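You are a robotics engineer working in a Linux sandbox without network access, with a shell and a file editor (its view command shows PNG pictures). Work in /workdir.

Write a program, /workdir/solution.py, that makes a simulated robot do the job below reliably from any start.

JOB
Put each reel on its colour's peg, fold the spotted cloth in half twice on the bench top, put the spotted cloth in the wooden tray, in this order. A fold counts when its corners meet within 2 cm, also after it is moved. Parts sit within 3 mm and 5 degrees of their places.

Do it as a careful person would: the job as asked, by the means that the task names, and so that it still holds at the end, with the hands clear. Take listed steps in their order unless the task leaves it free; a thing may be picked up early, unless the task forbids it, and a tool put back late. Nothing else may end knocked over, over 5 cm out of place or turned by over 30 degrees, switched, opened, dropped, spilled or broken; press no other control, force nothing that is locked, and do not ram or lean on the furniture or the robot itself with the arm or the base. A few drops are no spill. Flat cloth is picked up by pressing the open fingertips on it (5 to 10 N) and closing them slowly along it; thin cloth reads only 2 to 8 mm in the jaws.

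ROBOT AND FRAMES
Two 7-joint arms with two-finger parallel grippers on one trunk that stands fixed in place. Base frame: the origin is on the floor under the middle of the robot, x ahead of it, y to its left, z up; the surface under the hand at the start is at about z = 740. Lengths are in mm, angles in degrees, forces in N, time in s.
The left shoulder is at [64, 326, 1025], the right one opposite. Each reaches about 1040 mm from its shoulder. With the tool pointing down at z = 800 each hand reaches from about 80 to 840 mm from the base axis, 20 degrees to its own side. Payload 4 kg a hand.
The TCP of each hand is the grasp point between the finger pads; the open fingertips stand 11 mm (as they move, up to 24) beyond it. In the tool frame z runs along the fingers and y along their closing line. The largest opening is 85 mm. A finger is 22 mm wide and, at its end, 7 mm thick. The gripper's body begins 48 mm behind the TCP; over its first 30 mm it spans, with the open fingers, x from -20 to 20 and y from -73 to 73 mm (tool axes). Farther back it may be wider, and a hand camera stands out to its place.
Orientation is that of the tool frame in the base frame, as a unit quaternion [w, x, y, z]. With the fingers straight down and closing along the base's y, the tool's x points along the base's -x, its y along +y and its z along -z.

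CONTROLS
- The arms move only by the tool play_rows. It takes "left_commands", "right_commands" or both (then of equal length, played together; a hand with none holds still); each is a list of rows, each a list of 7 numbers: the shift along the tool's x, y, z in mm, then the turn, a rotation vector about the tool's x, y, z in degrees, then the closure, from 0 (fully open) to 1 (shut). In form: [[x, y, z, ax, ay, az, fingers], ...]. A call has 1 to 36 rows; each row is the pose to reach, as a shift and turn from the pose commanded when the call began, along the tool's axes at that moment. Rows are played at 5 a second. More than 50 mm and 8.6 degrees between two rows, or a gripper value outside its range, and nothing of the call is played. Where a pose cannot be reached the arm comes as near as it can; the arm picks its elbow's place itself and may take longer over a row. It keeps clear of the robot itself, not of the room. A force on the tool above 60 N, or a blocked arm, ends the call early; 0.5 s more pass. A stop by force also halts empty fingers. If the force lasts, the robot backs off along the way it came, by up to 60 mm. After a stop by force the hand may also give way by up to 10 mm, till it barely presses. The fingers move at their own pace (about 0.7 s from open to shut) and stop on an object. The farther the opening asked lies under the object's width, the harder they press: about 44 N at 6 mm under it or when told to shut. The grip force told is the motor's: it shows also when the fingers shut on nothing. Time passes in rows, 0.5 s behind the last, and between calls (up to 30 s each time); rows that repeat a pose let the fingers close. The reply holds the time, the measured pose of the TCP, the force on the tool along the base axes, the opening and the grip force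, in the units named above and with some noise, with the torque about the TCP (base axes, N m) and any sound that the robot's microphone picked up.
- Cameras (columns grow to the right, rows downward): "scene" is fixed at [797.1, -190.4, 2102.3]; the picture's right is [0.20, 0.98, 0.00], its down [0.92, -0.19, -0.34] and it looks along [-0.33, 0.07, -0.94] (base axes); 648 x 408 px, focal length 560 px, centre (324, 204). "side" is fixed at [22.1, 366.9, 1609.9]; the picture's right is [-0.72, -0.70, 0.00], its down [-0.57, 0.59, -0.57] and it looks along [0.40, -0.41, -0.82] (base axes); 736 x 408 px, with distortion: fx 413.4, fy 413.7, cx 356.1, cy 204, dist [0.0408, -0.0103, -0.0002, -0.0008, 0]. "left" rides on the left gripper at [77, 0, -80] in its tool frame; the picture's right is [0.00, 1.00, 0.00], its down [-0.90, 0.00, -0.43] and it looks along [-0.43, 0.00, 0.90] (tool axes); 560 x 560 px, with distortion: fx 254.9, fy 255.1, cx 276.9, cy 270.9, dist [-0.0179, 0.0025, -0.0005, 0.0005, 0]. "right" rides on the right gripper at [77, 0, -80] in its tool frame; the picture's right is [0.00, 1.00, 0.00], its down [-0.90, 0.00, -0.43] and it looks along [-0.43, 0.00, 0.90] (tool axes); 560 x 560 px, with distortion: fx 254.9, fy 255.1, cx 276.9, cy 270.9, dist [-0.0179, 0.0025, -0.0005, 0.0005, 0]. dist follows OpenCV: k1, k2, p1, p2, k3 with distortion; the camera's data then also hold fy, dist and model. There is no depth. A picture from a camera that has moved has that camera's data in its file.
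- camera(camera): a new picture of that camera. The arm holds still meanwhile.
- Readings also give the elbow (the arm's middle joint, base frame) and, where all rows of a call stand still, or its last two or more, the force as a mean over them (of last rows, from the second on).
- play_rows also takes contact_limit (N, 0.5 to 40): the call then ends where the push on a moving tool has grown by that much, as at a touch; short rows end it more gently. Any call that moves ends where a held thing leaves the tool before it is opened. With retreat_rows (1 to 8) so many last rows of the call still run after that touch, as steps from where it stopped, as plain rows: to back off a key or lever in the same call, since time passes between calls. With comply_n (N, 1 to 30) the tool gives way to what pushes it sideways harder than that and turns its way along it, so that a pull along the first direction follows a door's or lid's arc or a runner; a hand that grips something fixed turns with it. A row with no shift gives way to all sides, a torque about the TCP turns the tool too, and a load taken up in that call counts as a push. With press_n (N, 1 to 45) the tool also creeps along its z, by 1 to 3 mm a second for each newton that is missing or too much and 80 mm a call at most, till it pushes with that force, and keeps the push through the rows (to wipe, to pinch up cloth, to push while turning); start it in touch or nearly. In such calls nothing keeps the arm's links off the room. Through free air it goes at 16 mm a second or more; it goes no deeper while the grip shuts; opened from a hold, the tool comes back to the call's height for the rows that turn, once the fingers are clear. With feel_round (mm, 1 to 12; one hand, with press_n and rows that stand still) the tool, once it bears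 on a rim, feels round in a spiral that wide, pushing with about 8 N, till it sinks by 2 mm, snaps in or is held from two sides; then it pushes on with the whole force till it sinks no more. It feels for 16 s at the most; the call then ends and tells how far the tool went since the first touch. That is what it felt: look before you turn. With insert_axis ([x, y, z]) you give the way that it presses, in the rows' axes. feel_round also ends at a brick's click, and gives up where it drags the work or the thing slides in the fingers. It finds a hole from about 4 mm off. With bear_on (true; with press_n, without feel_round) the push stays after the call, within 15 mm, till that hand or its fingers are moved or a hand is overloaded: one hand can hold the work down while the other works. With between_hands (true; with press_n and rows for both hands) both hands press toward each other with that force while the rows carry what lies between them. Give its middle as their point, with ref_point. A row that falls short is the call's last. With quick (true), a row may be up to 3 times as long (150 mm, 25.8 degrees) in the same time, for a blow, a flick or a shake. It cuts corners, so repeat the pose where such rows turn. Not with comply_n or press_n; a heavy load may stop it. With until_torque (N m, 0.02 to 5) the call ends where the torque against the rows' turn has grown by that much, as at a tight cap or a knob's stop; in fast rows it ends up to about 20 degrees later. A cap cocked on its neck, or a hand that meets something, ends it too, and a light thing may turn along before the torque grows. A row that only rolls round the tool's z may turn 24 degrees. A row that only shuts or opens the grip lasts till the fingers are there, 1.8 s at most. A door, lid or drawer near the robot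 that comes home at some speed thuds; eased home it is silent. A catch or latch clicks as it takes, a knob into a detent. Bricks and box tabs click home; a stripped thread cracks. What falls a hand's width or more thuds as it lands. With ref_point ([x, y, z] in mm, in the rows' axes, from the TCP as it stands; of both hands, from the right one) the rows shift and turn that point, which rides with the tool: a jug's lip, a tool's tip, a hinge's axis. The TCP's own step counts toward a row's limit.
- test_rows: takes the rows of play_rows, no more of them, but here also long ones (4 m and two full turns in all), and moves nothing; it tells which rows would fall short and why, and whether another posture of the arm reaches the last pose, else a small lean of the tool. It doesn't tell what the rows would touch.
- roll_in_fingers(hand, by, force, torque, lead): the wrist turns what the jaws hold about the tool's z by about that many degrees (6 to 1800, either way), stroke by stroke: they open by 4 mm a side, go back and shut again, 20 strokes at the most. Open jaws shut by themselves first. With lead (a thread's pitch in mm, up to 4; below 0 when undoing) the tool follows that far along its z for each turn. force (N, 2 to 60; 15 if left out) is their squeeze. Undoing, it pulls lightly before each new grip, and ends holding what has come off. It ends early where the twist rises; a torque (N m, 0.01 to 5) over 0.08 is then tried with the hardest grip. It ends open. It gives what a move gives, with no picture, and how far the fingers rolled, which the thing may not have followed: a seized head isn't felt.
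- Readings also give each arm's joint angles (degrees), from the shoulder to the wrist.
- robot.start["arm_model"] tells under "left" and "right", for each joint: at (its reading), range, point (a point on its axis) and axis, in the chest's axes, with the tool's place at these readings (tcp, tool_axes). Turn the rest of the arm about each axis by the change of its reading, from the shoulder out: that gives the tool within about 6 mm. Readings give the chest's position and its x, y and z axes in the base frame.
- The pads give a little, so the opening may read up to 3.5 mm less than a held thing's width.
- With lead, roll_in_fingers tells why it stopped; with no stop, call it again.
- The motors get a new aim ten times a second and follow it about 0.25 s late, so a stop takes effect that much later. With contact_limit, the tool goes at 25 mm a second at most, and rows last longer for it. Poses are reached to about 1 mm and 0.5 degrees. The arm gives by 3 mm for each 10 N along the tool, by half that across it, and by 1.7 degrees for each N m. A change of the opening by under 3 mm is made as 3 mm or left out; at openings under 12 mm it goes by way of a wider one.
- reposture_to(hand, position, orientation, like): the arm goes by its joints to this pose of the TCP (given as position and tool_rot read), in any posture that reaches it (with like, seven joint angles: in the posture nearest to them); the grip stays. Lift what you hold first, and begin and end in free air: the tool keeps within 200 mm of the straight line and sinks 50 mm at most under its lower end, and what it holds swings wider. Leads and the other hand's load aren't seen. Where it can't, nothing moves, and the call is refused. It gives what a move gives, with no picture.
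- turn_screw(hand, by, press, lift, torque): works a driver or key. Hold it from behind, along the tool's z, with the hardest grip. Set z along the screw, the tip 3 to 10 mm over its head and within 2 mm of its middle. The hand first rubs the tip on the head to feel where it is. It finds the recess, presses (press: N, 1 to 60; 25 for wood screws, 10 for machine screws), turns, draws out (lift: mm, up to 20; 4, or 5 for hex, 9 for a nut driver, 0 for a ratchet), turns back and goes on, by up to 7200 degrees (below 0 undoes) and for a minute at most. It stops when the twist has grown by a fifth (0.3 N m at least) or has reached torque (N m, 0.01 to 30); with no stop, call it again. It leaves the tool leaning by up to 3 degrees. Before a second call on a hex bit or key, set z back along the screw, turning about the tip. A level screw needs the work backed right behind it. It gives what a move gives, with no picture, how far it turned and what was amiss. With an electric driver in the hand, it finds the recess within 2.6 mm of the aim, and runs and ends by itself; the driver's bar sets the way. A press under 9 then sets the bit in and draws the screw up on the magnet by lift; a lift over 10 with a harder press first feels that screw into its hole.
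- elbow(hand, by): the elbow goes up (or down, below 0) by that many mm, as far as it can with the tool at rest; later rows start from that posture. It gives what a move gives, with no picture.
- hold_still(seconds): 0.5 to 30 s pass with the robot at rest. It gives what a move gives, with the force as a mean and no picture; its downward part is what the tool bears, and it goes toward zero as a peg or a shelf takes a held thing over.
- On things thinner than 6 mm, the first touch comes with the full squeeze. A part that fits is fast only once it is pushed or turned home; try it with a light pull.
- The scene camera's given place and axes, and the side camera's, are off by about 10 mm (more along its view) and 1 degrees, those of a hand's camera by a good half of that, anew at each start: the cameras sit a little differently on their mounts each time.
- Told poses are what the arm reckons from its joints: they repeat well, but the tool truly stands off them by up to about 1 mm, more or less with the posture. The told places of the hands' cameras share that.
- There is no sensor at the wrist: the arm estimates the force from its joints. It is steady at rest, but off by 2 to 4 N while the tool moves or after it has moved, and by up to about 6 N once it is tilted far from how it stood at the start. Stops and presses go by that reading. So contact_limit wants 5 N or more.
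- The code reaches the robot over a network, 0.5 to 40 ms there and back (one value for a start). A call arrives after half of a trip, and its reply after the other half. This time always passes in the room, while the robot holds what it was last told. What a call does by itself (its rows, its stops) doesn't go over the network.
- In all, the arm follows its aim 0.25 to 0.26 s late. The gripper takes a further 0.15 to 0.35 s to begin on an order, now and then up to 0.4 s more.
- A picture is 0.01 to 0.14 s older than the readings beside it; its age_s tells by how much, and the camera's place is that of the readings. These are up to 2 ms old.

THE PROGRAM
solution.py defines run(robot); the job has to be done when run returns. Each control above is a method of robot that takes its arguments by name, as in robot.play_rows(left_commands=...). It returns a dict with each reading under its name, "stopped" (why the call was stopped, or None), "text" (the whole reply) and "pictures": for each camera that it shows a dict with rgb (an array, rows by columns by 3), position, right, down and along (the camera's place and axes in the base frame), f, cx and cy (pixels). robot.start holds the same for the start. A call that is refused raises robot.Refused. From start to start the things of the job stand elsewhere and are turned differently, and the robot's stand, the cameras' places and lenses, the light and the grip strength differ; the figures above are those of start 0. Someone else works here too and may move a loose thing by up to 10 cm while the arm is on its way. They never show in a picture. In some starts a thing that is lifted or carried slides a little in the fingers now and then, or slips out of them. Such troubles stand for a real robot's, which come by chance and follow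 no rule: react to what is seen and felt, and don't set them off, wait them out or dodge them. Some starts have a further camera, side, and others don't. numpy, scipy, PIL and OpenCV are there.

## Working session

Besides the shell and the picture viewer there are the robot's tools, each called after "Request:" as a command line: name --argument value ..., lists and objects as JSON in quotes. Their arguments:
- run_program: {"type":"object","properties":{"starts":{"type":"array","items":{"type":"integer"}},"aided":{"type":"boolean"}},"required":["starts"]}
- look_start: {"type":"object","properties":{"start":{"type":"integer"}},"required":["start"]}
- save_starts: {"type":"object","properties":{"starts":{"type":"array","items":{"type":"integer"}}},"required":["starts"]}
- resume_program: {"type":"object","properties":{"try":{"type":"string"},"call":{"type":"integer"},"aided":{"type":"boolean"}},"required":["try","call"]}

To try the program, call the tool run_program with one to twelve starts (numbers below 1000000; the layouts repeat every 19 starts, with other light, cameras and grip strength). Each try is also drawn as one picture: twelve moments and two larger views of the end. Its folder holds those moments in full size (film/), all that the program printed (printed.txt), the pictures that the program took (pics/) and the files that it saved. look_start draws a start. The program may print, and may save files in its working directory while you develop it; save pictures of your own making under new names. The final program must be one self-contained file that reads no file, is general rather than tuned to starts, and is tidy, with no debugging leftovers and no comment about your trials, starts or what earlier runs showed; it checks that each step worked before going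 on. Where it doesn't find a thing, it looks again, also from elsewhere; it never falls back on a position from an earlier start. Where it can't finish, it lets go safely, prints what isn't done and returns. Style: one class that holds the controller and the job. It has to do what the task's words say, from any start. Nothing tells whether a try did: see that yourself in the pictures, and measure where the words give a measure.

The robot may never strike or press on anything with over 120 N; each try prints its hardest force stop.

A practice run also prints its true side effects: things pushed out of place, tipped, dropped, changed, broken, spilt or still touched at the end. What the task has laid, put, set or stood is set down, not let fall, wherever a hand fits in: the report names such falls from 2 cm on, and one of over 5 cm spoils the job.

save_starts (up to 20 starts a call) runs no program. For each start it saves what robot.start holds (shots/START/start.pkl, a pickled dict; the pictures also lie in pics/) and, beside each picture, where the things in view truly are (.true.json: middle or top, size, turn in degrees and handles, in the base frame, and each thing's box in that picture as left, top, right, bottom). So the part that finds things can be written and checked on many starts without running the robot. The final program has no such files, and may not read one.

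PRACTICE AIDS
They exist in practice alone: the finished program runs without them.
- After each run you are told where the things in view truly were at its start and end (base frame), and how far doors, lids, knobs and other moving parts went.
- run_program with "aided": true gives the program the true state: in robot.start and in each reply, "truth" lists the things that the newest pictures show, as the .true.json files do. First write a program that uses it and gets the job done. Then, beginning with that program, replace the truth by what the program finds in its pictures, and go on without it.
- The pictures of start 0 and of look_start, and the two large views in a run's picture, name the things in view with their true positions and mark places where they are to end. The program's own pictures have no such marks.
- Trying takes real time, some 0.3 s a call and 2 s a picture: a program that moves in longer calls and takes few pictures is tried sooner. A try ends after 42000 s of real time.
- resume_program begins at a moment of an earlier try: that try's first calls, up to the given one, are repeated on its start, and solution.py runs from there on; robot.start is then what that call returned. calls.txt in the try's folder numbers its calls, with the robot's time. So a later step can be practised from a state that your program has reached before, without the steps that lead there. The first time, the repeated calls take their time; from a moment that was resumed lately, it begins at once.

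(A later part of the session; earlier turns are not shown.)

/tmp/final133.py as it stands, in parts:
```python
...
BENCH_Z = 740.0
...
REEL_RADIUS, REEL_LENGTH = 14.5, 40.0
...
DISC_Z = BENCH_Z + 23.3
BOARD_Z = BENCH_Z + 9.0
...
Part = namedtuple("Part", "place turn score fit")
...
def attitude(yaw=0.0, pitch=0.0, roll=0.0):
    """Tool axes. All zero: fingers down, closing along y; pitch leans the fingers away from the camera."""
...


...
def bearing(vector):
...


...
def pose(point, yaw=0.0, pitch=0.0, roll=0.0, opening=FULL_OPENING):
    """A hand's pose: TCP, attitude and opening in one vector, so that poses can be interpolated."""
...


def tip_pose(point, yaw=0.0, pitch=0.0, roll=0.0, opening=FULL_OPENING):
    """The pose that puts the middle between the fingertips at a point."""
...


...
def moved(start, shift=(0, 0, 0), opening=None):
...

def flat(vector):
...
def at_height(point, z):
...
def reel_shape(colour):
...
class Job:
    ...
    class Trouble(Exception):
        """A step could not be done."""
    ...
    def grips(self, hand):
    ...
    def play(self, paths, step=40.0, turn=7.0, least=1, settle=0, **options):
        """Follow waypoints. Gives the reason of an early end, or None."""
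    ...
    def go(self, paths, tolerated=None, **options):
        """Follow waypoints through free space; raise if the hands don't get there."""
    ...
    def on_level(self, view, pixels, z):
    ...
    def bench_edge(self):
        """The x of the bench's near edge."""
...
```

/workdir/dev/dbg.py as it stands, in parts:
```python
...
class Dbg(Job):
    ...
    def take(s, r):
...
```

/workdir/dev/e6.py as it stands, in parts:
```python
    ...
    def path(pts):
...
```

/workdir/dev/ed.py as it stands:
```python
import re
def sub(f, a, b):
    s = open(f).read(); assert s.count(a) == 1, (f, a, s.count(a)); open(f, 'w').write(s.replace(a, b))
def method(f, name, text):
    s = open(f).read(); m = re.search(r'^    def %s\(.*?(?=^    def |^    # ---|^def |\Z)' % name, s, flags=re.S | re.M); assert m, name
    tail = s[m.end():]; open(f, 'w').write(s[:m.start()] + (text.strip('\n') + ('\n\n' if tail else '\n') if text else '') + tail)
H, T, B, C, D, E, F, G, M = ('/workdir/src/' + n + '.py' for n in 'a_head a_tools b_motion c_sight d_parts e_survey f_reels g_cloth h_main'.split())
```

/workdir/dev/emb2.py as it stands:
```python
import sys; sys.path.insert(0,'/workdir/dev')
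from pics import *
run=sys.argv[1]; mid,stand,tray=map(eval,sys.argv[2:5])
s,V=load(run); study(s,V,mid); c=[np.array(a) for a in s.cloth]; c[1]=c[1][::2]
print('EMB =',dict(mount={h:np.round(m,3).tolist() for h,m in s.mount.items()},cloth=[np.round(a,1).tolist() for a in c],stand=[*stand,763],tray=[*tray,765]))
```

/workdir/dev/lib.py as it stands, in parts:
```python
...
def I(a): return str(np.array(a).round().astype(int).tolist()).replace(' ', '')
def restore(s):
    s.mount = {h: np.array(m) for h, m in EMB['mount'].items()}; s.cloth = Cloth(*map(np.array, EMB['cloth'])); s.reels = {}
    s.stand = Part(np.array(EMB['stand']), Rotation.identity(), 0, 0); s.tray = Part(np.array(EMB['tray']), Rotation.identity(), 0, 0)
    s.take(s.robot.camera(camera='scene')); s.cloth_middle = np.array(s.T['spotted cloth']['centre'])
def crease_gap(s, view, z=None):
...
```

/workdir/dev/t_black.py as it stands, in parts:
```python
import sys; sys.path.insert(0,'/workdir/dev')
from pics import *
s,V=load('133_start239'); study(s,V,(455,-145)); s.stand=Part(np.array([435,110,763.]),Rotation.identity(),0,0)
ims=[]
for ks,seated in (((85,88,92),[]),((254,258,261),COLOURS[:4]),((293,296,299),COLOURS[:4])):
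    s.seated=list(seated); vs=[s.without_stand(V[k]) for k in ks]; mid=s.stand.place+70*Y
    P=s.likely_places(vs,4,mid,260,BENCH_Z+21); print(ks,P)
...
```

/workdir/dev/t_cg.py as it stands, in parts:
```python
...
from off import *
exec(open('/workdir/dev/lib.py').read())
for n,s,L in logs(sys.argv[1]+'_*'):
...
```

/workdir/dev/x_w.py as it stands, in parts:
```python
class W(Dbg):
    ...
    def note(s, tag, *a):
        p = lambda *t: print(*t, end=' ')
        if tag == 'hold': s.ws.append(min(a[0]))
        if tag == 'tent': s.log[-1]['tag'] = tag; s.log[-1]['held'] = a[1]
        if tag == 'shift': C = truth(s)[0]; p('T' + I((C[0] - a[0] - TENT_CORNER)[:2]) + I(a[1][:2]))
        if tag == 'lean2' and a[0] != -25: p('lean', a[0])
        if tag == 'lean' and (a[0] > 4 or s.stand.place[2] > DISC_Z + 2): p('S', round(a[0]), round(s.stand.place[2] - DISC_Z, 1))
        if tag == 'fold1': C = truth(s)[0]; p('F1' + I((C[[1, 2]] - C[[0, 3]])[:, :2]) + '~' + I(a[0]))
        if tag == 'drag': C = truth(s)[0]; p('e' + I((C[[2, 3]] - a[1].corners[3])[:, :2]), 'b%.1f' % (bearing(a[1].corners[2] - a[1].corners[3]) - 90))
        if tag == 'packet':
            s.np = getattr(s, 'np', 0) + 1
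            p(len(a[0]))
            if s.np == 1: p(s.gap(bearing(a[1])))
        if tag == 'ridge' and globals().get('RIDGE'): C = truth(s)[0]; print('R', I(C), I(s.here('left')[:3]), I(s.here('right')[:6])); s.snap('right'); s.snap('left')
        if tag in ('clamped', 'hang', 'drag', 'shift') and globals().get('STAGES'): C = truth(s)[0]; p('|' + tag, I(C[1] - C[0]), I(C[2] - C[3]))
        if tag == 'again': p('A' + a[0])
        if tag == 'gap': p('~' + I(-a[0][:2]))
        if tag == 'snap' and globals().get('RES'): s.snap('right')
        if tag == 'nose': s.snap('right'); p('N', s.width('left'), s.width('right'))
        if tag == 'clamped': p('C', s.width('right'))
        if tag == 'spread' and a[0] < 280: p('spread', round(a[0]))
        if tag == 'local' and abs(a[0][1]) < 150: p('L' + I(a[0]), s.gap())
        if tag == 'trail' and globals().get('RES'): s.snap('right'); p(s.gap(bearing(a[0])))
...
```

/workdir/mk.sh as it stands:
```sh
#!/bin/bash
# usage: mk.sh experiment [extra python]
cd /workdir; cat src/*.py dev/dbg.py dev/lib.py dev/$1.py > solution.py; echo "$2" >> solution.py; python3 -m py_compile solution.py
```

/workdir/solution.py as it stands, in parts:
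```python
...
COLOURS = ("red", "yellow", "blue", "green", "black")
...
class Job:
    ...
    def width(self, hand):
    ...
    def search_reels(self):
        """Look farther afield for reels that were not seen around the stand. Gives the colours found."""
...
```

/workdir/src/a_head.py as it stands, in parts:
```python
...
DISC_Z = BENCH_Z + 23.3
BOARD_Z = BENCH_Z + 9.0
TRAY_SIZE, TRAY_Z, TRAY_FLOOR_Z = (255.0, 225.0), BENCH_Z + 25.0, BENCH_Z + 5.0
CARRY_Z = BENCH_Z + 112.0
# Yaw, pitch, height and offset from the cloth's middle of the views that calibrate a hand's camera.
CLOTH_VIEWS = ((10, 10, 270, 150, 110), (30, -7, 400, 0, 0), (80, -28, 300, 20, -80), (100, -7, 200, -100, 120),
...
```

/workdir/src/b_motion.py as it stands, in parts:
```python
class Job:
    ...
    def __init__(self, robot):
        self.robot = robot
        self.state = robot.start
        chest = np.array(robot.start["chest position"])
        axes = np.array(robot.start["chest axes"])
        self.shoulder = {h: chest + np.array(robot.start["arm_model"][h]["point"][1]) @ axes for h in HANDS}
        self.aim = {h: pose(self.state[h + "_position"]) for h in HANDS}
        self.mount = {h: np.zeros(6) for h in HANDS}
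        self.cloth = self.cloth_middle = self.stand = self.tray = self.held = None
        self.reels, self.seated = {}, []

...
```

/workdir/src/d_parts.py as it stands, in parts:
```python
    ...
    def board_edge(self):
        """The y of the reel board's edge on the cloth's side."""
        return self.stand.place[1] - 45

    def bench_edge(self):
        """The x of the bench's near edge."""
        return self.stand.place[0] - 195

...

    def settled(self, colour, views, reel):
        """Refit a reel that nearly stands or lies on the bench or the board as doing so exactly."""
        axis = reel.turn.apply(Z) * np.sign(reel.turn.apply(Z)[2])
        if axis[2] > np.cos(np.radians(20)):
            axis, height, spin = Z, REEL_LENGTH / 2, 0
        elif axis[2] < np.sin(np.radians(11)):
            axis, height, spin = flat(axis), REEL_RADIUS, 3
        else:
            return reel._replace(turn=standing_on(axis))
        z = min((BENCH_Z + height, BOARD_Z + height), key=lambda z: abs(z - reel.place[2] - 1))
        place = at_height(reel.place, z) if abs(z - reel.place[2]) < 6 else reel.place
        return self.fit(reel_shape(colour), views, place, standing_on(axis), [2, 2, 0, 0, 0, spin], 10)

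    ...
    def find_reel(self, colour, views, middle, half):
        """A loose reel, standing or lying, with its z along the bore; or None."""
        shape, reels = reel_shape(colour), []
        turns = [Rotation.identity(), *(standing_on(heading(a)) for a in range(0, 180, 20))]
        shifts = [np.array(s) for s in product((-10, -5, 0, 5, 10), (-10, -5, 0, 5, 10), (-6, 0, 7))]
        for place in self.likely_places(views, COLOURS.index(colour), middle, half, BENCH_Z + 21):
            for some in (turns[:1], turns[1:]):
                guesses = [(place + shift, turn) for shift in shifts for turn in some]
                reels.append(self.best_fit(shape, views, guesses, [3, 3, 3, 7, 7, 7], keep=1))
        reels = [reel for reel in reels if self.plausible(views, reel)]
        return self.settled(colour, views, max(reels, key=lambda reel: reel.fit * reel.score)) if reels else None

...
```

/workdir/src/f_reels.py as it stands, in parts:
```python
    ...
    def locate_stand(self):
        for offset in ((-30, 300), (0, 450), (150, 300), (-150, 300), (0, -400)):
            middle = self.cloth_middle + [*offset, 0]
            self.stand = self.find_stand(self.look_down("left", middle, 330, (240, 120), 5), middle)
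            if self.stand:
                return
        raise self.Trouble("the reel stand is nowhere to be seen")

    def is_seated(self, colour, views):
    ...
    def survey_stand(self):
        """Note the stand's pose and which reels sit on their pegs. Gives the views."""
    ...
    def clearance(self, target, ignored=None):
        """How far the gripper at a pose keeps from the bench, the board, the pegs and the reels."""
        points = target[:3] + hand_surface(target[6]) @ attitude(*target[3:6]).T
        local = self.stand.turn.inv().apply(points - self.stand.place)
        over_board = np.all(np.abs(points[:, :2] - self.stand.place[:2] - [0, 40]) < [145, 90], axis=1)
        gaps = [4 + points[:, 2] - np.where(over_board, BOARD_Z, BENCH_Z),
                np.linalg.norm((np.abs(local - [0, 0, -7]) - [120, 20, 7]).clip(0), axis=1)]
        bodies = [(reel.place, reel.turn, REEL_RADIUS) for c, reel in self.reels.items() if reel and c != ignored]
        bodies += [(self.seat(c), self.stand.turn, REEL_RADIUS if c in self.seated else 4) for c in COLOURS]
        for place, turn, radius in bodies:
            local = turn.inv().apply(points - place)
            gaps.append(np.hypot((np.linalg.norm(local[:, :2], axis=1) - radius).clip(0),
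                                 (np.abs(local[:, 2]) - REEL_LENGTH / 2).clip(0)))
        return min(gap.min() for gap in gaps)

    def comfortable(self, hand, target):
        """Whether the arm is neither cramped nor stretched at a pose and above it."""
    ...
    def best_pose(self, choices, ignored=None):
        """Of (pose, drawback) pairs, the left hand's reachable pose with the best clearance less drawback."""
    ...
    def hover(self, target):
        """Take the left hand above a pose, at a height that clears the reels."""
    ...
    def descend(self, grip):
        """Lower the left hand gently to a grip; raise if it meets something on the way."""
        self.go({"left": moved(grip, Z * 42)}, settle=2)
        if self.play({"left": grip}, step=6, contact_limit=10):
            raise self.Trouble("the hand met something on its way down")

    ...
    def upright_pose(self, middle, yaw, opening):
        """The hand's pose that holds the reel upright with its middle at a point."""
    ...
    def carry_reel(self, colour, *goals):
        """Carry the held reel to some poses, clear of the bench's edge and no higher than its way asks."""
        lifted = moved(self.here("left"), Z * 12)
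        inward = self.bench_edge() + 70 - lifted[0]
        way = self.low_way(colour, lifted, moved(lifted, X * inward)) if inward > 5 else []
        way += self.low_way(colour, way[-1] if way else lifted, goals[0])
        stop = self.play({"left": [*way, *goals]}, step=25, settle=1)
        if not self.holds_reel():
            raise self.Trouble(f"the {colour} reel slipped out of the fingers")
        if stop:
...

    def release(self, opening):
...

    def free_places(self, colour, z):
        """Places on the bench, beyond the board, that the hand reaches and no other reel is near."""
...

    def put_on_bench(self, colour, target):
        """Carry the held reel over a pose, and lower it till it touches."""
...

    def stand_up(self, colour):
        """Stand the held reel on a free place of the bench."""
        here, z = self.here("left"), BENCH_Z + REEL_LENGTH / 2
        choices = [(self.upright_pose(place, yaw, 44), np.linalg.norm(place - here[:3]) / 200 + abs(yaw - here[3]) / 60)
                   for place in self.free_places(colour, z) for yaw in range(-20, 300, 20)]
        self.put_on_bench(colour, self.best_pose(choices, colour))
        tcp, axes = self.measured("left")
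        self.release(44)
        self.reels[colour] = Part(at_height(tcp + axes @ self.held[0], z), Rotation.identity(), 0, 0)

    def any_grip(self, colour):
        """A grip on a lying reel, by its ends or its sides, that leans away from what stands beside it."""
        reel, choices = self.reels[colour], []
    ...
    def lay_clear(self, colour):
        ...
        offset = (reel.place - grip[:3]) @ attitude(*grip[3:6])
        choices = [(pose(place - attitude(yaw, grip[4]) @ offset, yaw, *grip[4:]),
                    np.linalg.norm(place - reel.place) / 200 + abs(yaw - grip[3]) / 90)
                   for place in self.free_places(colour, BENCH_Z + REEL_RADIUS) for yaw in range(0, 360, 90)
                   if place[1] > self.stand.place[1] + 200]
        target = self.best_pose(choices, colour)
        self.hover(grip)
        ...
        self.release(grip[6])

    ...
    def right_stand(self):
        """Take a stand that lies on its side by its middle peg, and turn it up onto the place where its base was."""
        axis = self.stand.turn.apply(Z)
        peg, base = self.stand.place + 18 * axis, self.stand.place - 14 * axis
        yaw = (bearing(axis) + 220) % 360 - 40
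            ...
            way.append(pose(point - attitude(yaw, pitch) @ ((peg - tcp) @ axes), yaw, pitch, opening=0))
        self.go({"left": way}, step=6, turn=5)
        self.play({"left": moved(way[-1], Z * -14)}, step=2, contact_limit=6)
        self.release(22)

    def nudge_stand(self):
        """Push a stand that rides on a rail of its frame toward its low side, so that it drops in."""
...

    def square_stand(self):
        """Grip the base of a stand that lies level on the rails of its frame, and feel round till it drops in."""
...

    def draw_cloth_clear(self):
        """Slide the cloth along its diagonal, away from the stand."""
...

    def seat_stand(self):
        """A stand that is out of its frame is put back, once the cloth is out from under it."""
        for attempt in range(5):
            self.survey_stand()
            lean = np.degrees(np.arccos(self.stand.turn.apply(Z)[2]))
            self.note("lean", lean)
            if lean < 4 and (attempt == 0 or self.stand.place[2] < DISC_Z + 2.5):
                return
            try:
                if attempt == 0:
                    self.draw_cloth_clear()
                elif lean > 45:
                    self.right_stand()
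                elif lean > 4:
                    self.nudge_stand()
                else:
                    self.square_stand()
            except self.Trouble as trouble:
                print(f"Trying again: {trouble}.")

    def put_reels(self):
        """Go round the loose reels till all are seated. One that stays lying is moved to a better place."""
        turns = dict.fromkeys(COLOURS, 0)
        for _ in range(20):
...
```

View /workdir/view/a.png

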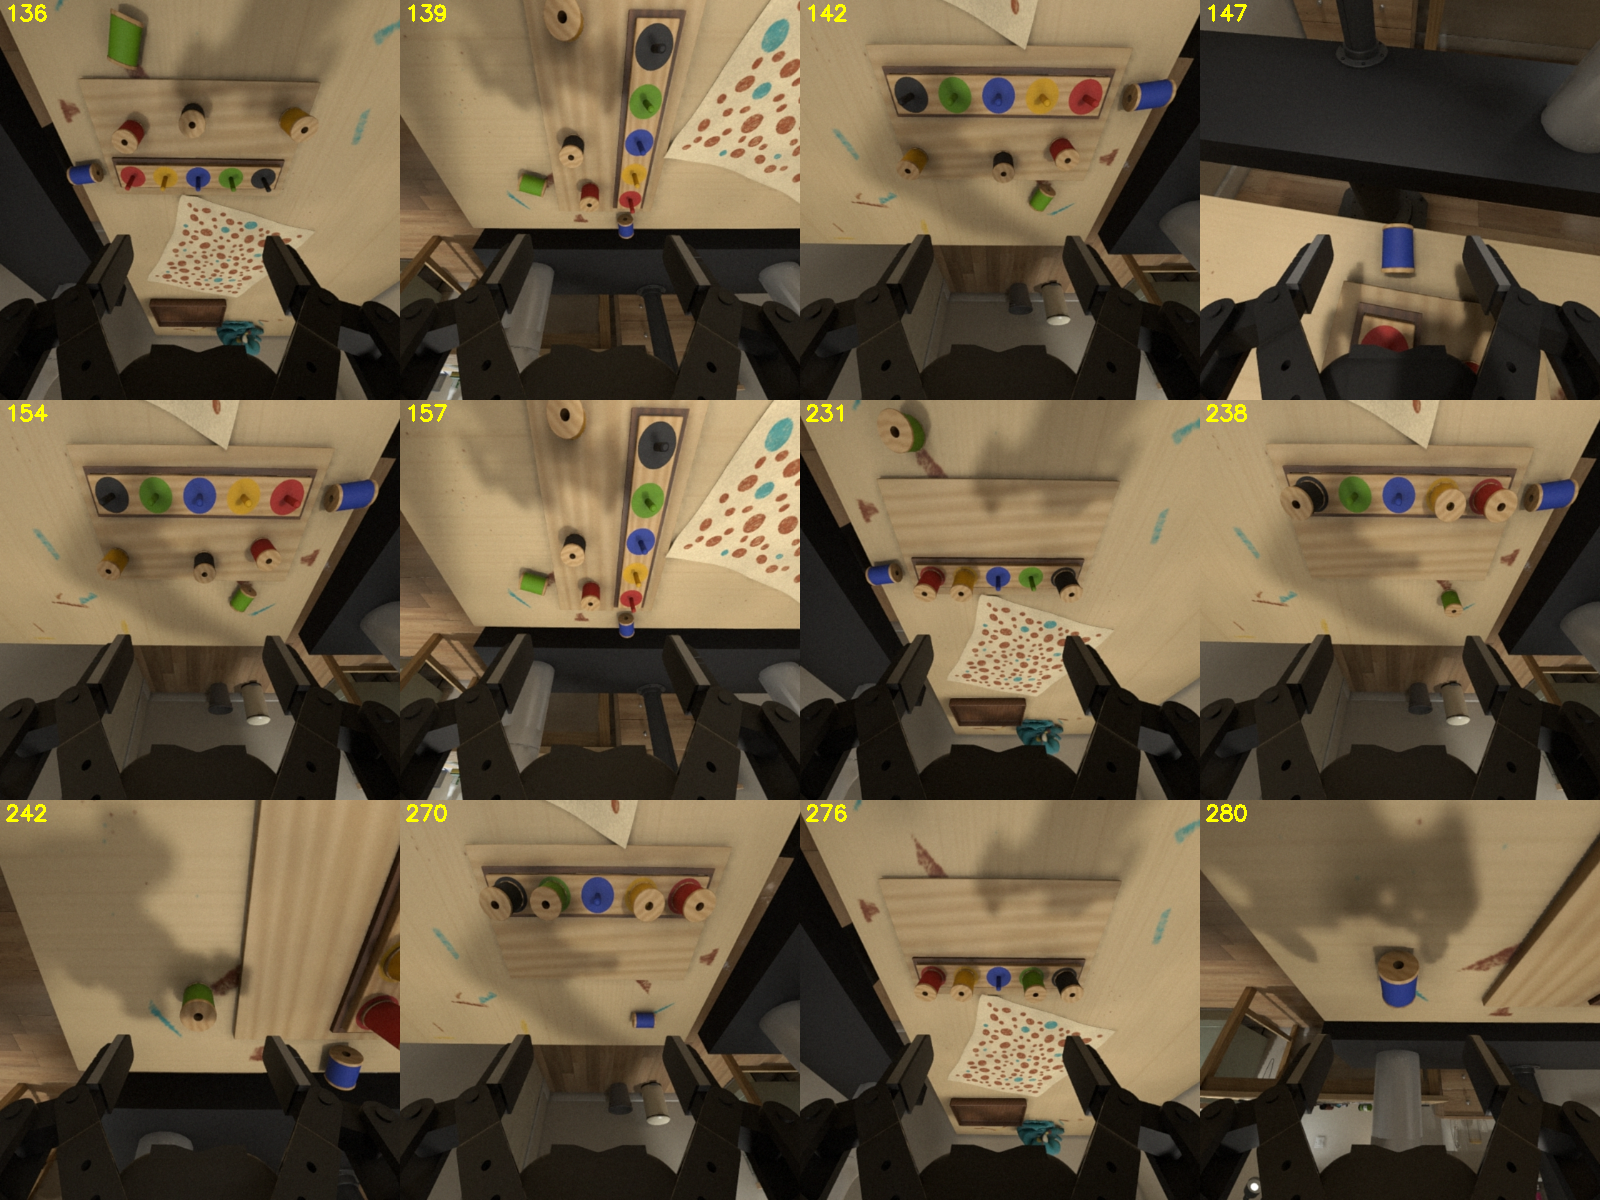

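```bash
cd /workdir && cp -r src /tmp/src133 && cat > /tmp/e4.py <<'EOF'
import sys; sys.path.insert(0,'/workdir/dev')
from ed import *
sub(H,'BOARD_Z = BENCH_Z + 9.0\n','''BOARD_Z = BENCH_Z + 9.0
# The reel board's middle, from the stand's frame, and half its size; the thickness of the stand's base.
BOARD_MIDDLE, BOARD_HALF, STAND_BASE = np.array([0.0, 40.0]), np.array([140.0, 85.0]), 14.0
''')
sub(B,'self.cloth = self.cloth_middle = self.stand = self.tray','self.cloth = self.cloth_middle = self.stand = self.frame = self.tray')
sub(D,'''        return self.stand.place[1] - 45
''','''        return self.stand.place[1] + BOARD_MIDDLE[1] - BOARD_HALF[1]

    def beyond_board(self, points):
        """How far points lie outside the board's outline; below zero inside it."""
        return np.max(np.abs(points[..., :2] - self.stand.place[:2] - BOARD_MIDDLE) - BOARD_HALF, axis=-1)
''')
sub(D,'return self.stand.place[0] - 195','return self.frame[0] - 195')
sub(D,'''    def settled(self''','''    def without_gap(self, view):
        """The view with the dark gap between the bench and the robot blanked."""
        rows, columns = np.indices(view["valid"].shape)
        x = self.on_level(view, np.c_[columns.ravel(), rows.ravel()], BENCH_Z)[:, 0].reshape(rows.shape)
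        return dict(view, valid=view["valid"] & (x > self.bench_edge()))

    def settled(self''')
sub(D,'''        shape, reels = reel_shape(colour), []
''','''        shape, reels = reel_shape(colour), []
        if colour == "black":
            views = [self.without_gap(view) for view in views]
''')
sub(F,'''            if self.stand:
                return
''','''            if self.stand:
                self.frame = self.stand.place - STAND_BASE * self.stand.turn.apply(Z)
                return
''')
sub(F,'''        over_board = np.all(np.abs(points[:, :2] - self.stand.place[:2] - [0, 40]) < [145, 90], axis=1)
        gaps = [4 + points[:, 2] - np.where(over_board, BOARD_Z, BENCH_Z),''','''        gaps = [4 + points[:, 2] - np.where(self.beyond_board(points) < 5, BOARD_Z, BENCH_Z),''')
method(F,'free_places','''
    def free_places(self, colour, distances):
        """The level places nearest to a reel, at these distances from the row of pegs, with no other reel near."""
        others = [reel.place for c, reel in self.reels.items() if reel and c != colour]
        places = [self.stand.place + [x, y, 0] for x, y in product(range(-120, 211, 30), distances)]
        places = [at_height(place, BOARD_Z if self.beyond_board(place) < 0 else BENCH_Z) for place in places
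                  if abs(self.beyond_board(place)) > 19 and self.comfortable("left", pose(place + 12 * Z))
                  and all(np.linalg.norm(flat(other - place)) > 62 for other in others)]
        return sorted(places, key=lambda place: np.linalg.norm(place - self.reels[colour].place))[:24]
''')
method(F,'stand_up','''
    def stand_up(self, colour):
        """Stand the held reel on a free place close by, since a reel that slips on its side can roll far."""
        here = self.here("left")
        choices = [(self.upright_pose(place + Z * REEL_LENGTH / 2, yaw, 44),
                    np.linalg.norm(place - here[:3]) / 30 + abs(yaw - here[3]) / 60)
                   for place in self.free_places(colour, range(60, 211, 30)) for yaw in range(-20, 300, 20)]
        target = self.best_pose(choices, colour)
        self.put_on_bench(colour, target)
        self.release(44)
        self.reels[colour] = Part(target[:3] + attitude(*target[3:6]) @ self.held[0], Rotation.identity(), 0, 0)
''')
sub(F,'''        choices = [(pose(place - attitude(yaw, grip[4]) @ offset, yaw, *grip[4:]),
                    np.linalg.norm(place - reel.place) / 200 + abs(yaw - grip[3]) / 90)
                   for place in self.free_places(colour, BENCH_Z + REEL_RADIUS) for yaw in range(0, 360, 90)
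                   if place[1] > self.stand.place[1] + 200]
''','''        choices = [(pose(place + Z * REEL_RADIUS - attitude(yaw, grip[4]) @ offset, yaw, *grip[4:]),
                    np.linalg.norm(place - reel.place) / 200 + abs(yaw - grip[3]) / 90)
                   for place in self.free_places(colour, [190]) for yaw in range(0, 360, 90)]
''')
sub(F,'self.stand.place - 14 * axis','self.stand.place - STAND_BASE * axis')
sub(F,'''        self.go({"left": way}, step=6, turn=5)
        self.play({"left": moved(way[-1], Z * -14)}, step=2, contact_limit=6)
''','''        stop = self.play({"left": way}, step=6, turn=5)
        self.note("righted", stop)
        if self.grips("left"):
            self.play({"left": moved(self.here("left"), Z * -14)}, step=2, contact_limit=6)
'''.replace('stop = self.play','self.play').replace('"righted", stop','"righted"'))
method(F,'square_stand','''
    def square_stand(self, astray):
        """Grip the stand by its base, bring it to its frame if it is astray, and feel round till it drops in."""
        yaw = 180 + bearing(self.stand.turn.apply(X))
        grip = tip_pose(self.stand.place - Z * STAND_BASE / 2, yaw, opening=58)
        self.hover(grip)
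        self.descend(grip)
        self.go({"left": moved(grip, opening=33)}, least=4, settle=2)
        if astray:
            over = tip_pose(at_height(self.frame, DISC_Z + 10), 180, opening=33)
            self.play({"left": [pose(at_height(grip, over[2]), yaw, opening=33), over]}, step=8, settle=1)
            self.play({"left": moved(self.here("left"), Z * -16)}, step=2, contact_limit=6)
        if self.grips("left"):
            self.play({"left": self.here("left")}, least=4, press_n=8, feel_round=6)
        self.release(58)
''')
method(F,'seat_stand','''
    def seat_stand(self):
        """A stand that is out of its frame is put back, once the cloth is out from under it."""
        for attempt in range(8):
            self.survey_stand()
            lean = np.degrees(np.arccos(self.stand.turn.apply(Z)[2]))
            astray = np.linalg.norm(flat(self.stand.place - self.frame)) > 30
            self.note("lean", lean)
            if lean < 4 and (attempt == 0 or not astray and self.stand.place[2] < DISC_Z + 2.5):
                return
            try:
                if attempt == 0:
                    self.draw_cloth_clear()
                elif lean > 45:
                    self.right_stand()
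                elif lean > 4 and not astray:
                    self.nudge_stand()
                else:
                    self.square_stand(astray)
            except self.Trouble as trouble:
                print(f"Trying again: {trouble}.")
        raise self.Trouble("the reel stand does not sit in its frame")
''')
EOF
python3 /tmp/e4.py; python3 final.py; grep -n "def put_reels" -A36 src/f_reels.py
```

```text
unused set()
undefined {'goals'}
self? set() lines 1569
332:    def put_reels(self):
333-        """Go round the loose reels till all are seated. One that stays lying is moved to a better place."""
334-        turns = dict.fromkeys(COLOURS, 0)
335-        for _ in range(20):
336-            try:
337-                self.survey_reels()
338-                if not self.reels:
339-                    return
340-                found = [colour for colour, reel in self.reels.items() if reel] or self.search_reels()
341-                for colour in sorted(found, key=lambda colour: (turns[colour], self.reels[colour].place[1])):
342-                    turns[colour] += 1
343-                    if turns[colour] % 3 == 0 and abs(self.reels[colour].turn.apply(Z)[2]) < 0.4:
344-                        self.lay_clear(colour)
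345-                    else:
346-                        self.put_reel(colour)
347-            except self.Trouble as trouble:
348-                print(f"Trying again: {trouble}.")
349-                if self.grips("left"):
350-                    self.set_down()
351-        raise self.Trouble("not all reels are on their pegs")
352-
353-    def search_reels(self):
354-        """Look farther afield for reels that were not seen around the stand. Gives the colours found."""
355-        for offset in ((0, 220), (0, -150), (220, 50), (-100, 50), (0, -350)):
356-            middle = self.stand.place + [*offset, 0]
357-            views = [self.without_stand(view) for view in self.views_around(middle, 230)]
358-            self.reels = {colour: self.find_reel(colour, views, middle, 200) for colour in self.reels}
359-            if any(self.reels.values()):
360-                return [colour for colour, reel in self.reels.items() if reel]
361-        raise self.Trouble(f"the {' and '.join(self.reels)} reel is nowhere to be seen")
```

```bash
cd /workdir && cat > /tmp/e5.py <<'EOF'
import sys; sys.path.insert(0,'/workdir/dev')
from ed import *
sub(F,'pose(place + 12 * Z))','pose(place + 36 * Z))')
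sub(F,'''        raise self.Trouble("the reel stand does not sit in its frame")
''','''        print("The reel stand may not sit in its frame.")
''')
sub(F,'''        turns = dict.fromkeys(COLOURS, 0)
''','''        turns, searches = dict.fromkeys(COLOURS, 0), 0
''')
sub(F,'''                found = [colour for colour, reel in self.reels.items() if reel] or self.search_reels()
''','''                if not any(self.reels.values()):
                    searches += 1
                    if searches > 4:
                        break
                    self.search_reels()
                found = [colour for colour, reel in self.reels.items() if reel]
''')
sub(F,'''were not seen around the stand. Gives the colours found."""''','''were not seen around the stand."""''')
sub(F,'''                return [colour for colour, reel in self.reels.items() if reel]
''','''                return
''')
sub('/workdir/dev/lib.py',"    s.take(s.robot.camera(camera='scene')); s.cloth_middle = np.array(s.T['spotted cloth']['centre'])","    s.frame = s.stand.place - STAND_BASE * Z\n    s.take(s.robot.camera(camera='scene')); s.cloth_middle = np.array(s.T['spotted cloth']['centre'])")
sub('/workdir/dev/x_w.py',"        if tag == 'again'","        if tag == 'righted': p('righted', s.state['stopped'], s.width('left'), s.state['left_grip_force'], I(s.here('left')[:6]))\n        if tag == 'lean' and globals().get('RES'): p('at', I(s.stand.place))\n        if tag == 'again'")
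EOF
python3 /tmp/e5.py; python3 final.py
sed -i 's/s.stand=Part(np.array(\[435,110,763.\]),Rotation.identity(),0,0)/s.stand=Part(np.array([435,110,763.]),Rotation.identity(),0,0); s.frame=s.stand.place/; s/vs=\[s.without_stand(V\[k\]) for k in ks\]/vs=[s.without_gap(s.without_stand(V[k])) for k in ks]/' dev/t_black.py; python3 dev/t_black.py
python3 dev/emb2.py 133_start238 442,-106 385,110 333,-463 > /tmp/emb; ./mk.sh x_w "REELS=1; HALT=0; RES='''s.draw_cloth_clear=lambda: None; s.locate_stand(); s.frame=np.array([386,111,750.]); s.seat_stand()'''" && cat /tmp/emb >> solution.py
```

```text
unused set()
undefined {'goals'}
self? set() lines 1574
(85, 88, 92) [array([453., 180., 761.]), array([501., 136., 761.]), array([269., 162., 761.])]
   [449.6 187.9 769.2] [ 0. -0.  1.] 1587 0.65 True
   [437.1 187.  727.3] [ 0.3  0.4 -0.9] -483 -0.17 False
   [483.3 116.4 773. ] [-0.   0.5  0.9] 142 0.37 True
   [488.1 112.6 749.6] [0.3 0.9 0.4] 188 0.26 False
   [229.1 158.5 787.6] [ 0.5 -0.2  0.9] 0 0.0 False
   [251.6 154.3 770.3] [ 0.9 -0.1  0.3] 217 0.34 True
(254, 258, 261) [array([339., 314., 761.]), array([495., 134., 761.])]
   [335.  324.  756.1] [0.1 0.3 1. ] 1114 0.52 True
   [342.8 321.5 750.7] [ 1.  -0.1  0.2] 1632 0.76 True
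   [487.9 107.8 769.1] [0.3 0.2 0.9] 107 0.21 False
   [484.9 111.7 754.5] [0.4 0.9 0.2] 96 0.18 False
(293, 296, 299) [array([339., 314., 761.]), array([495., 134., 761.])]
   [332.  329.  750.2] [0.2 0.3 0.9] 1122 0.53 True
   [342.7 320.9 751.6] [ 1.  -0.1  0.2] 1649 0.77 True
   [488.8 108.1 767.1] [0.3 0.1 1. ] 57 0.15 False
   [489.9 120.3 748.9] [0.1 0.7 0.8] 285 0.22 False
```

Request:
resume_program --try "133_start238" --call 104 --aided true

```text
start 238: the program ran to its end; ended at 233 s after 48 calls; force stops 0; side effects: none; picture: runs/134_start238/film.png
truly, at the start (base frame, mm): red waxed thread reel middle [391.0, 276.0, 754.0], turned -5.0 degrees; yellow waxed thread reel middle [325.0, 230.0, 769.0], turned -177.0 degrees; blue waxed thread reel middle [234.0, 246.0, 760.0], turned 47.0 degrees; green waxed thread reel middle [544.0, 140.0, 760.0], turned -27.0 degrees; black waxed thread reel middle [471.0, 189.0, 769.0], turned -109.0 degrees; spotted cloth middle [442.0, -106.0, 741.0], its own corners [[332.0, 105.0, 754.0], [253.0, -240.0, 741.0], [544.0, -316.0, 741.0], [621.0, 38.0, 742.0]], 100% lying open; bench top top [585.0, -205.0, 740.0], turned -90.0 degrees; sewing tray top [333.0, -463.0, 745.0], turned -89.0 degrees; reel stand middle [384.0, 134.0, 769.0], turned 91.0 degrees; reel board middle [385.0, 150.0, 747.0], turned -90.0 degrees; wooden tray middle [333.0, -463.0, 752.0], turned -89.0 degrees
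truly, at the end (base frame, mm): red waxed thread reel middle [391.0, 276.0, 754.0], turned -5.0 degrees; yellow waxed thread reel middle [333.0, 266.0, 754.0], turned 179.0 degrees; blue waxed thread reel middle [225.0, 254.0, 760.0], turned 49.0 degrees; green waxed thread reel middle [548.0, 140.0, 760.0], turned -24.0 degrees; black waxed thread reel middle [480.0, 186.0, 769.0], turned -113.0 degrees; spotted cloth middle [462.0, -147.0, 741.0], its own corners [[353.0, 65.0, 741.0], [274.0, -280.0, 741.0], [564.0, -357.0, 741.0], [642.0, -3.0, 742.0]], 100% lying open; bench top top [585.0, -205.0, 740.0], turned -90.0 degrees; sewing tray top [333.0, -463.0, 745.0], turned -89.0 degrees; reel stand middle [392.0, 110.0, 771.0], turned -91.0 degrees; reel board middle [393.0, 150.0, 747.0], turned -91.0 degrees; wooden tray middle [333.0, -463.0, 752.0], turned -89.0 degrees; teal t-shirt middle [579.0, -696.0, 772.0], its own corners (two of the hem, then the upper outer ends) [[492.0, -703.0, 742.0], [564.0, -691.0, 741.0], [624.0, -794.0, 741.0], [520.0, -620.0, 741.0]], the middle of its top edge [666.0, -719.0, 742.0], 21% lying open
Ul OOR {'left': (array([404.5, 310.9, 984. ,  71.6,  -5.5,  -0.1,  85. ]), array([407.4, 334.7, 999.6,  90. ,   0. ,   0. ,  85. ]), [46.8, 67.7, 124.6, 109.0, -54.9, 117.4, -175.3])} ['left hand out of reach, approached as far as the arm can: row 1 (row 1: joint 6, 7 at its end (1 is at the shoulder); short by 8.0 mm and 5.0 degrees)']
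S 15 3.6 at [384,81,767] S 15 3.3 at [384,81,767] at [392,110,763] wmin 0
```

Request:
resume_program --try "133_start238" --call 120 --aided true

```text
start 238: the program ran to its end; ended at 244 s after 44 calls; force stops 0; side effects: none; picture: runs/135_start238/film.png
truly, at the start (base frame, mm): red waxed thread reel middle [391.0, 276.0, 754.0], turned -5.0 degrees; yellow waxed thread reel middle [325.0, 230.0, 769.0], turned -177.0 degrees; blue waxed thread reel middle [234.0, 246.0, 760.0], turned 47.0 degrees; green waxed thread reel middle [544.0, 140.0, 760.0], turned -27.0 degrees; black waxed thread reel middle [471.0, 189.0, 769.0], turned -109.0 degrees; spotted cloth middle [442.0, -106.0, 741.0], its own corners [[332.0, 105.0, 754.0], [253.0, -240.0, 741.0], [544.0, -316.0, 741.0], [621.0, 38.0, 742.0]], 100% lying open; bench top top [585.0, -205.0, 740.0], turned -90.0 degrees; sewing tray top [333.0, -463.0, 745.0], turned -89.0 degrees; reel stand middle [384.0, 134.0, 769.0], turned 91.0 degrees; reel board middle [385.0, 150.0, 747.0], turned -90.0 degrees; wooden tray middle [333.0, -463.0, 752.0], turned -89.0 degrees
truly, at the end (base frame, mm): red waxed thread reel middle [391.0, 276.0, 754.0], turned -5.0 degrees; yellow waxed thread reel middle [329.0, 228.0, 769.0], turned -177.0 degrees; blue waxed thread reel middle [231.0, 251.0, 760.0], turned 50.0 degrees; green waxed thread reel middle [548.0, 139.0, 760.0], turned -23.0 degrees; black waxed thread reel middle [475.0, 187.0, 769.0], turned -109.0 degrees; spotted cloth middle [462.0, -147.0, 741.0], its own corners [[354.0, 60.0, 750.0], [274.0, -280.0, 741.0], [564.0, -357.0, 741.0], [642.0, -3.0, 742.0]], 100% lying open; bench top top [585.0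, -205.0, 740.0], turned -90.0 degrees; sewing tray top [333.0, -463.0, 745.0], turned -89.0 degrees; reel stand middle [390.0, 108.0, 771.0], turned -90.0 degrees; reel board middle [389.0, 148.0, 747.0], turned -90.0 degrees; wooden tray middle [333.0, -463.0, 752.0], turned -89.0 degrees; teal t-shirt middle [579.0, -696.0, 772.0], its own corners (two of the hem, then the upper outer ends) [[492.0, -703.0, 742.0], [564.0, -691.0, 741.0], [624.0, -794.0, 741.0], [520.0, -620.0, 741.0]], the middle of its top edge [666.0, -719.0, 742.0], 21% lying open
S 14 -0.3 at [383,67,763] S 15 -0.0 at [383,67,763] at [389,107,763] wmin 0
```

```bash
cd /workdir && python3 final.py; cp solution.py /tmp/final136.py; cp -r src /tmp/src136; wc -l solution.py; python3 -c "import ast;ast.parse(open('solution.py').read())"; grep -n "note(\|truth\|open(" solution.py | head
```

```text
unused set()
undefined {'goals'}
self? set() lines 1574
1574 solution.py
```

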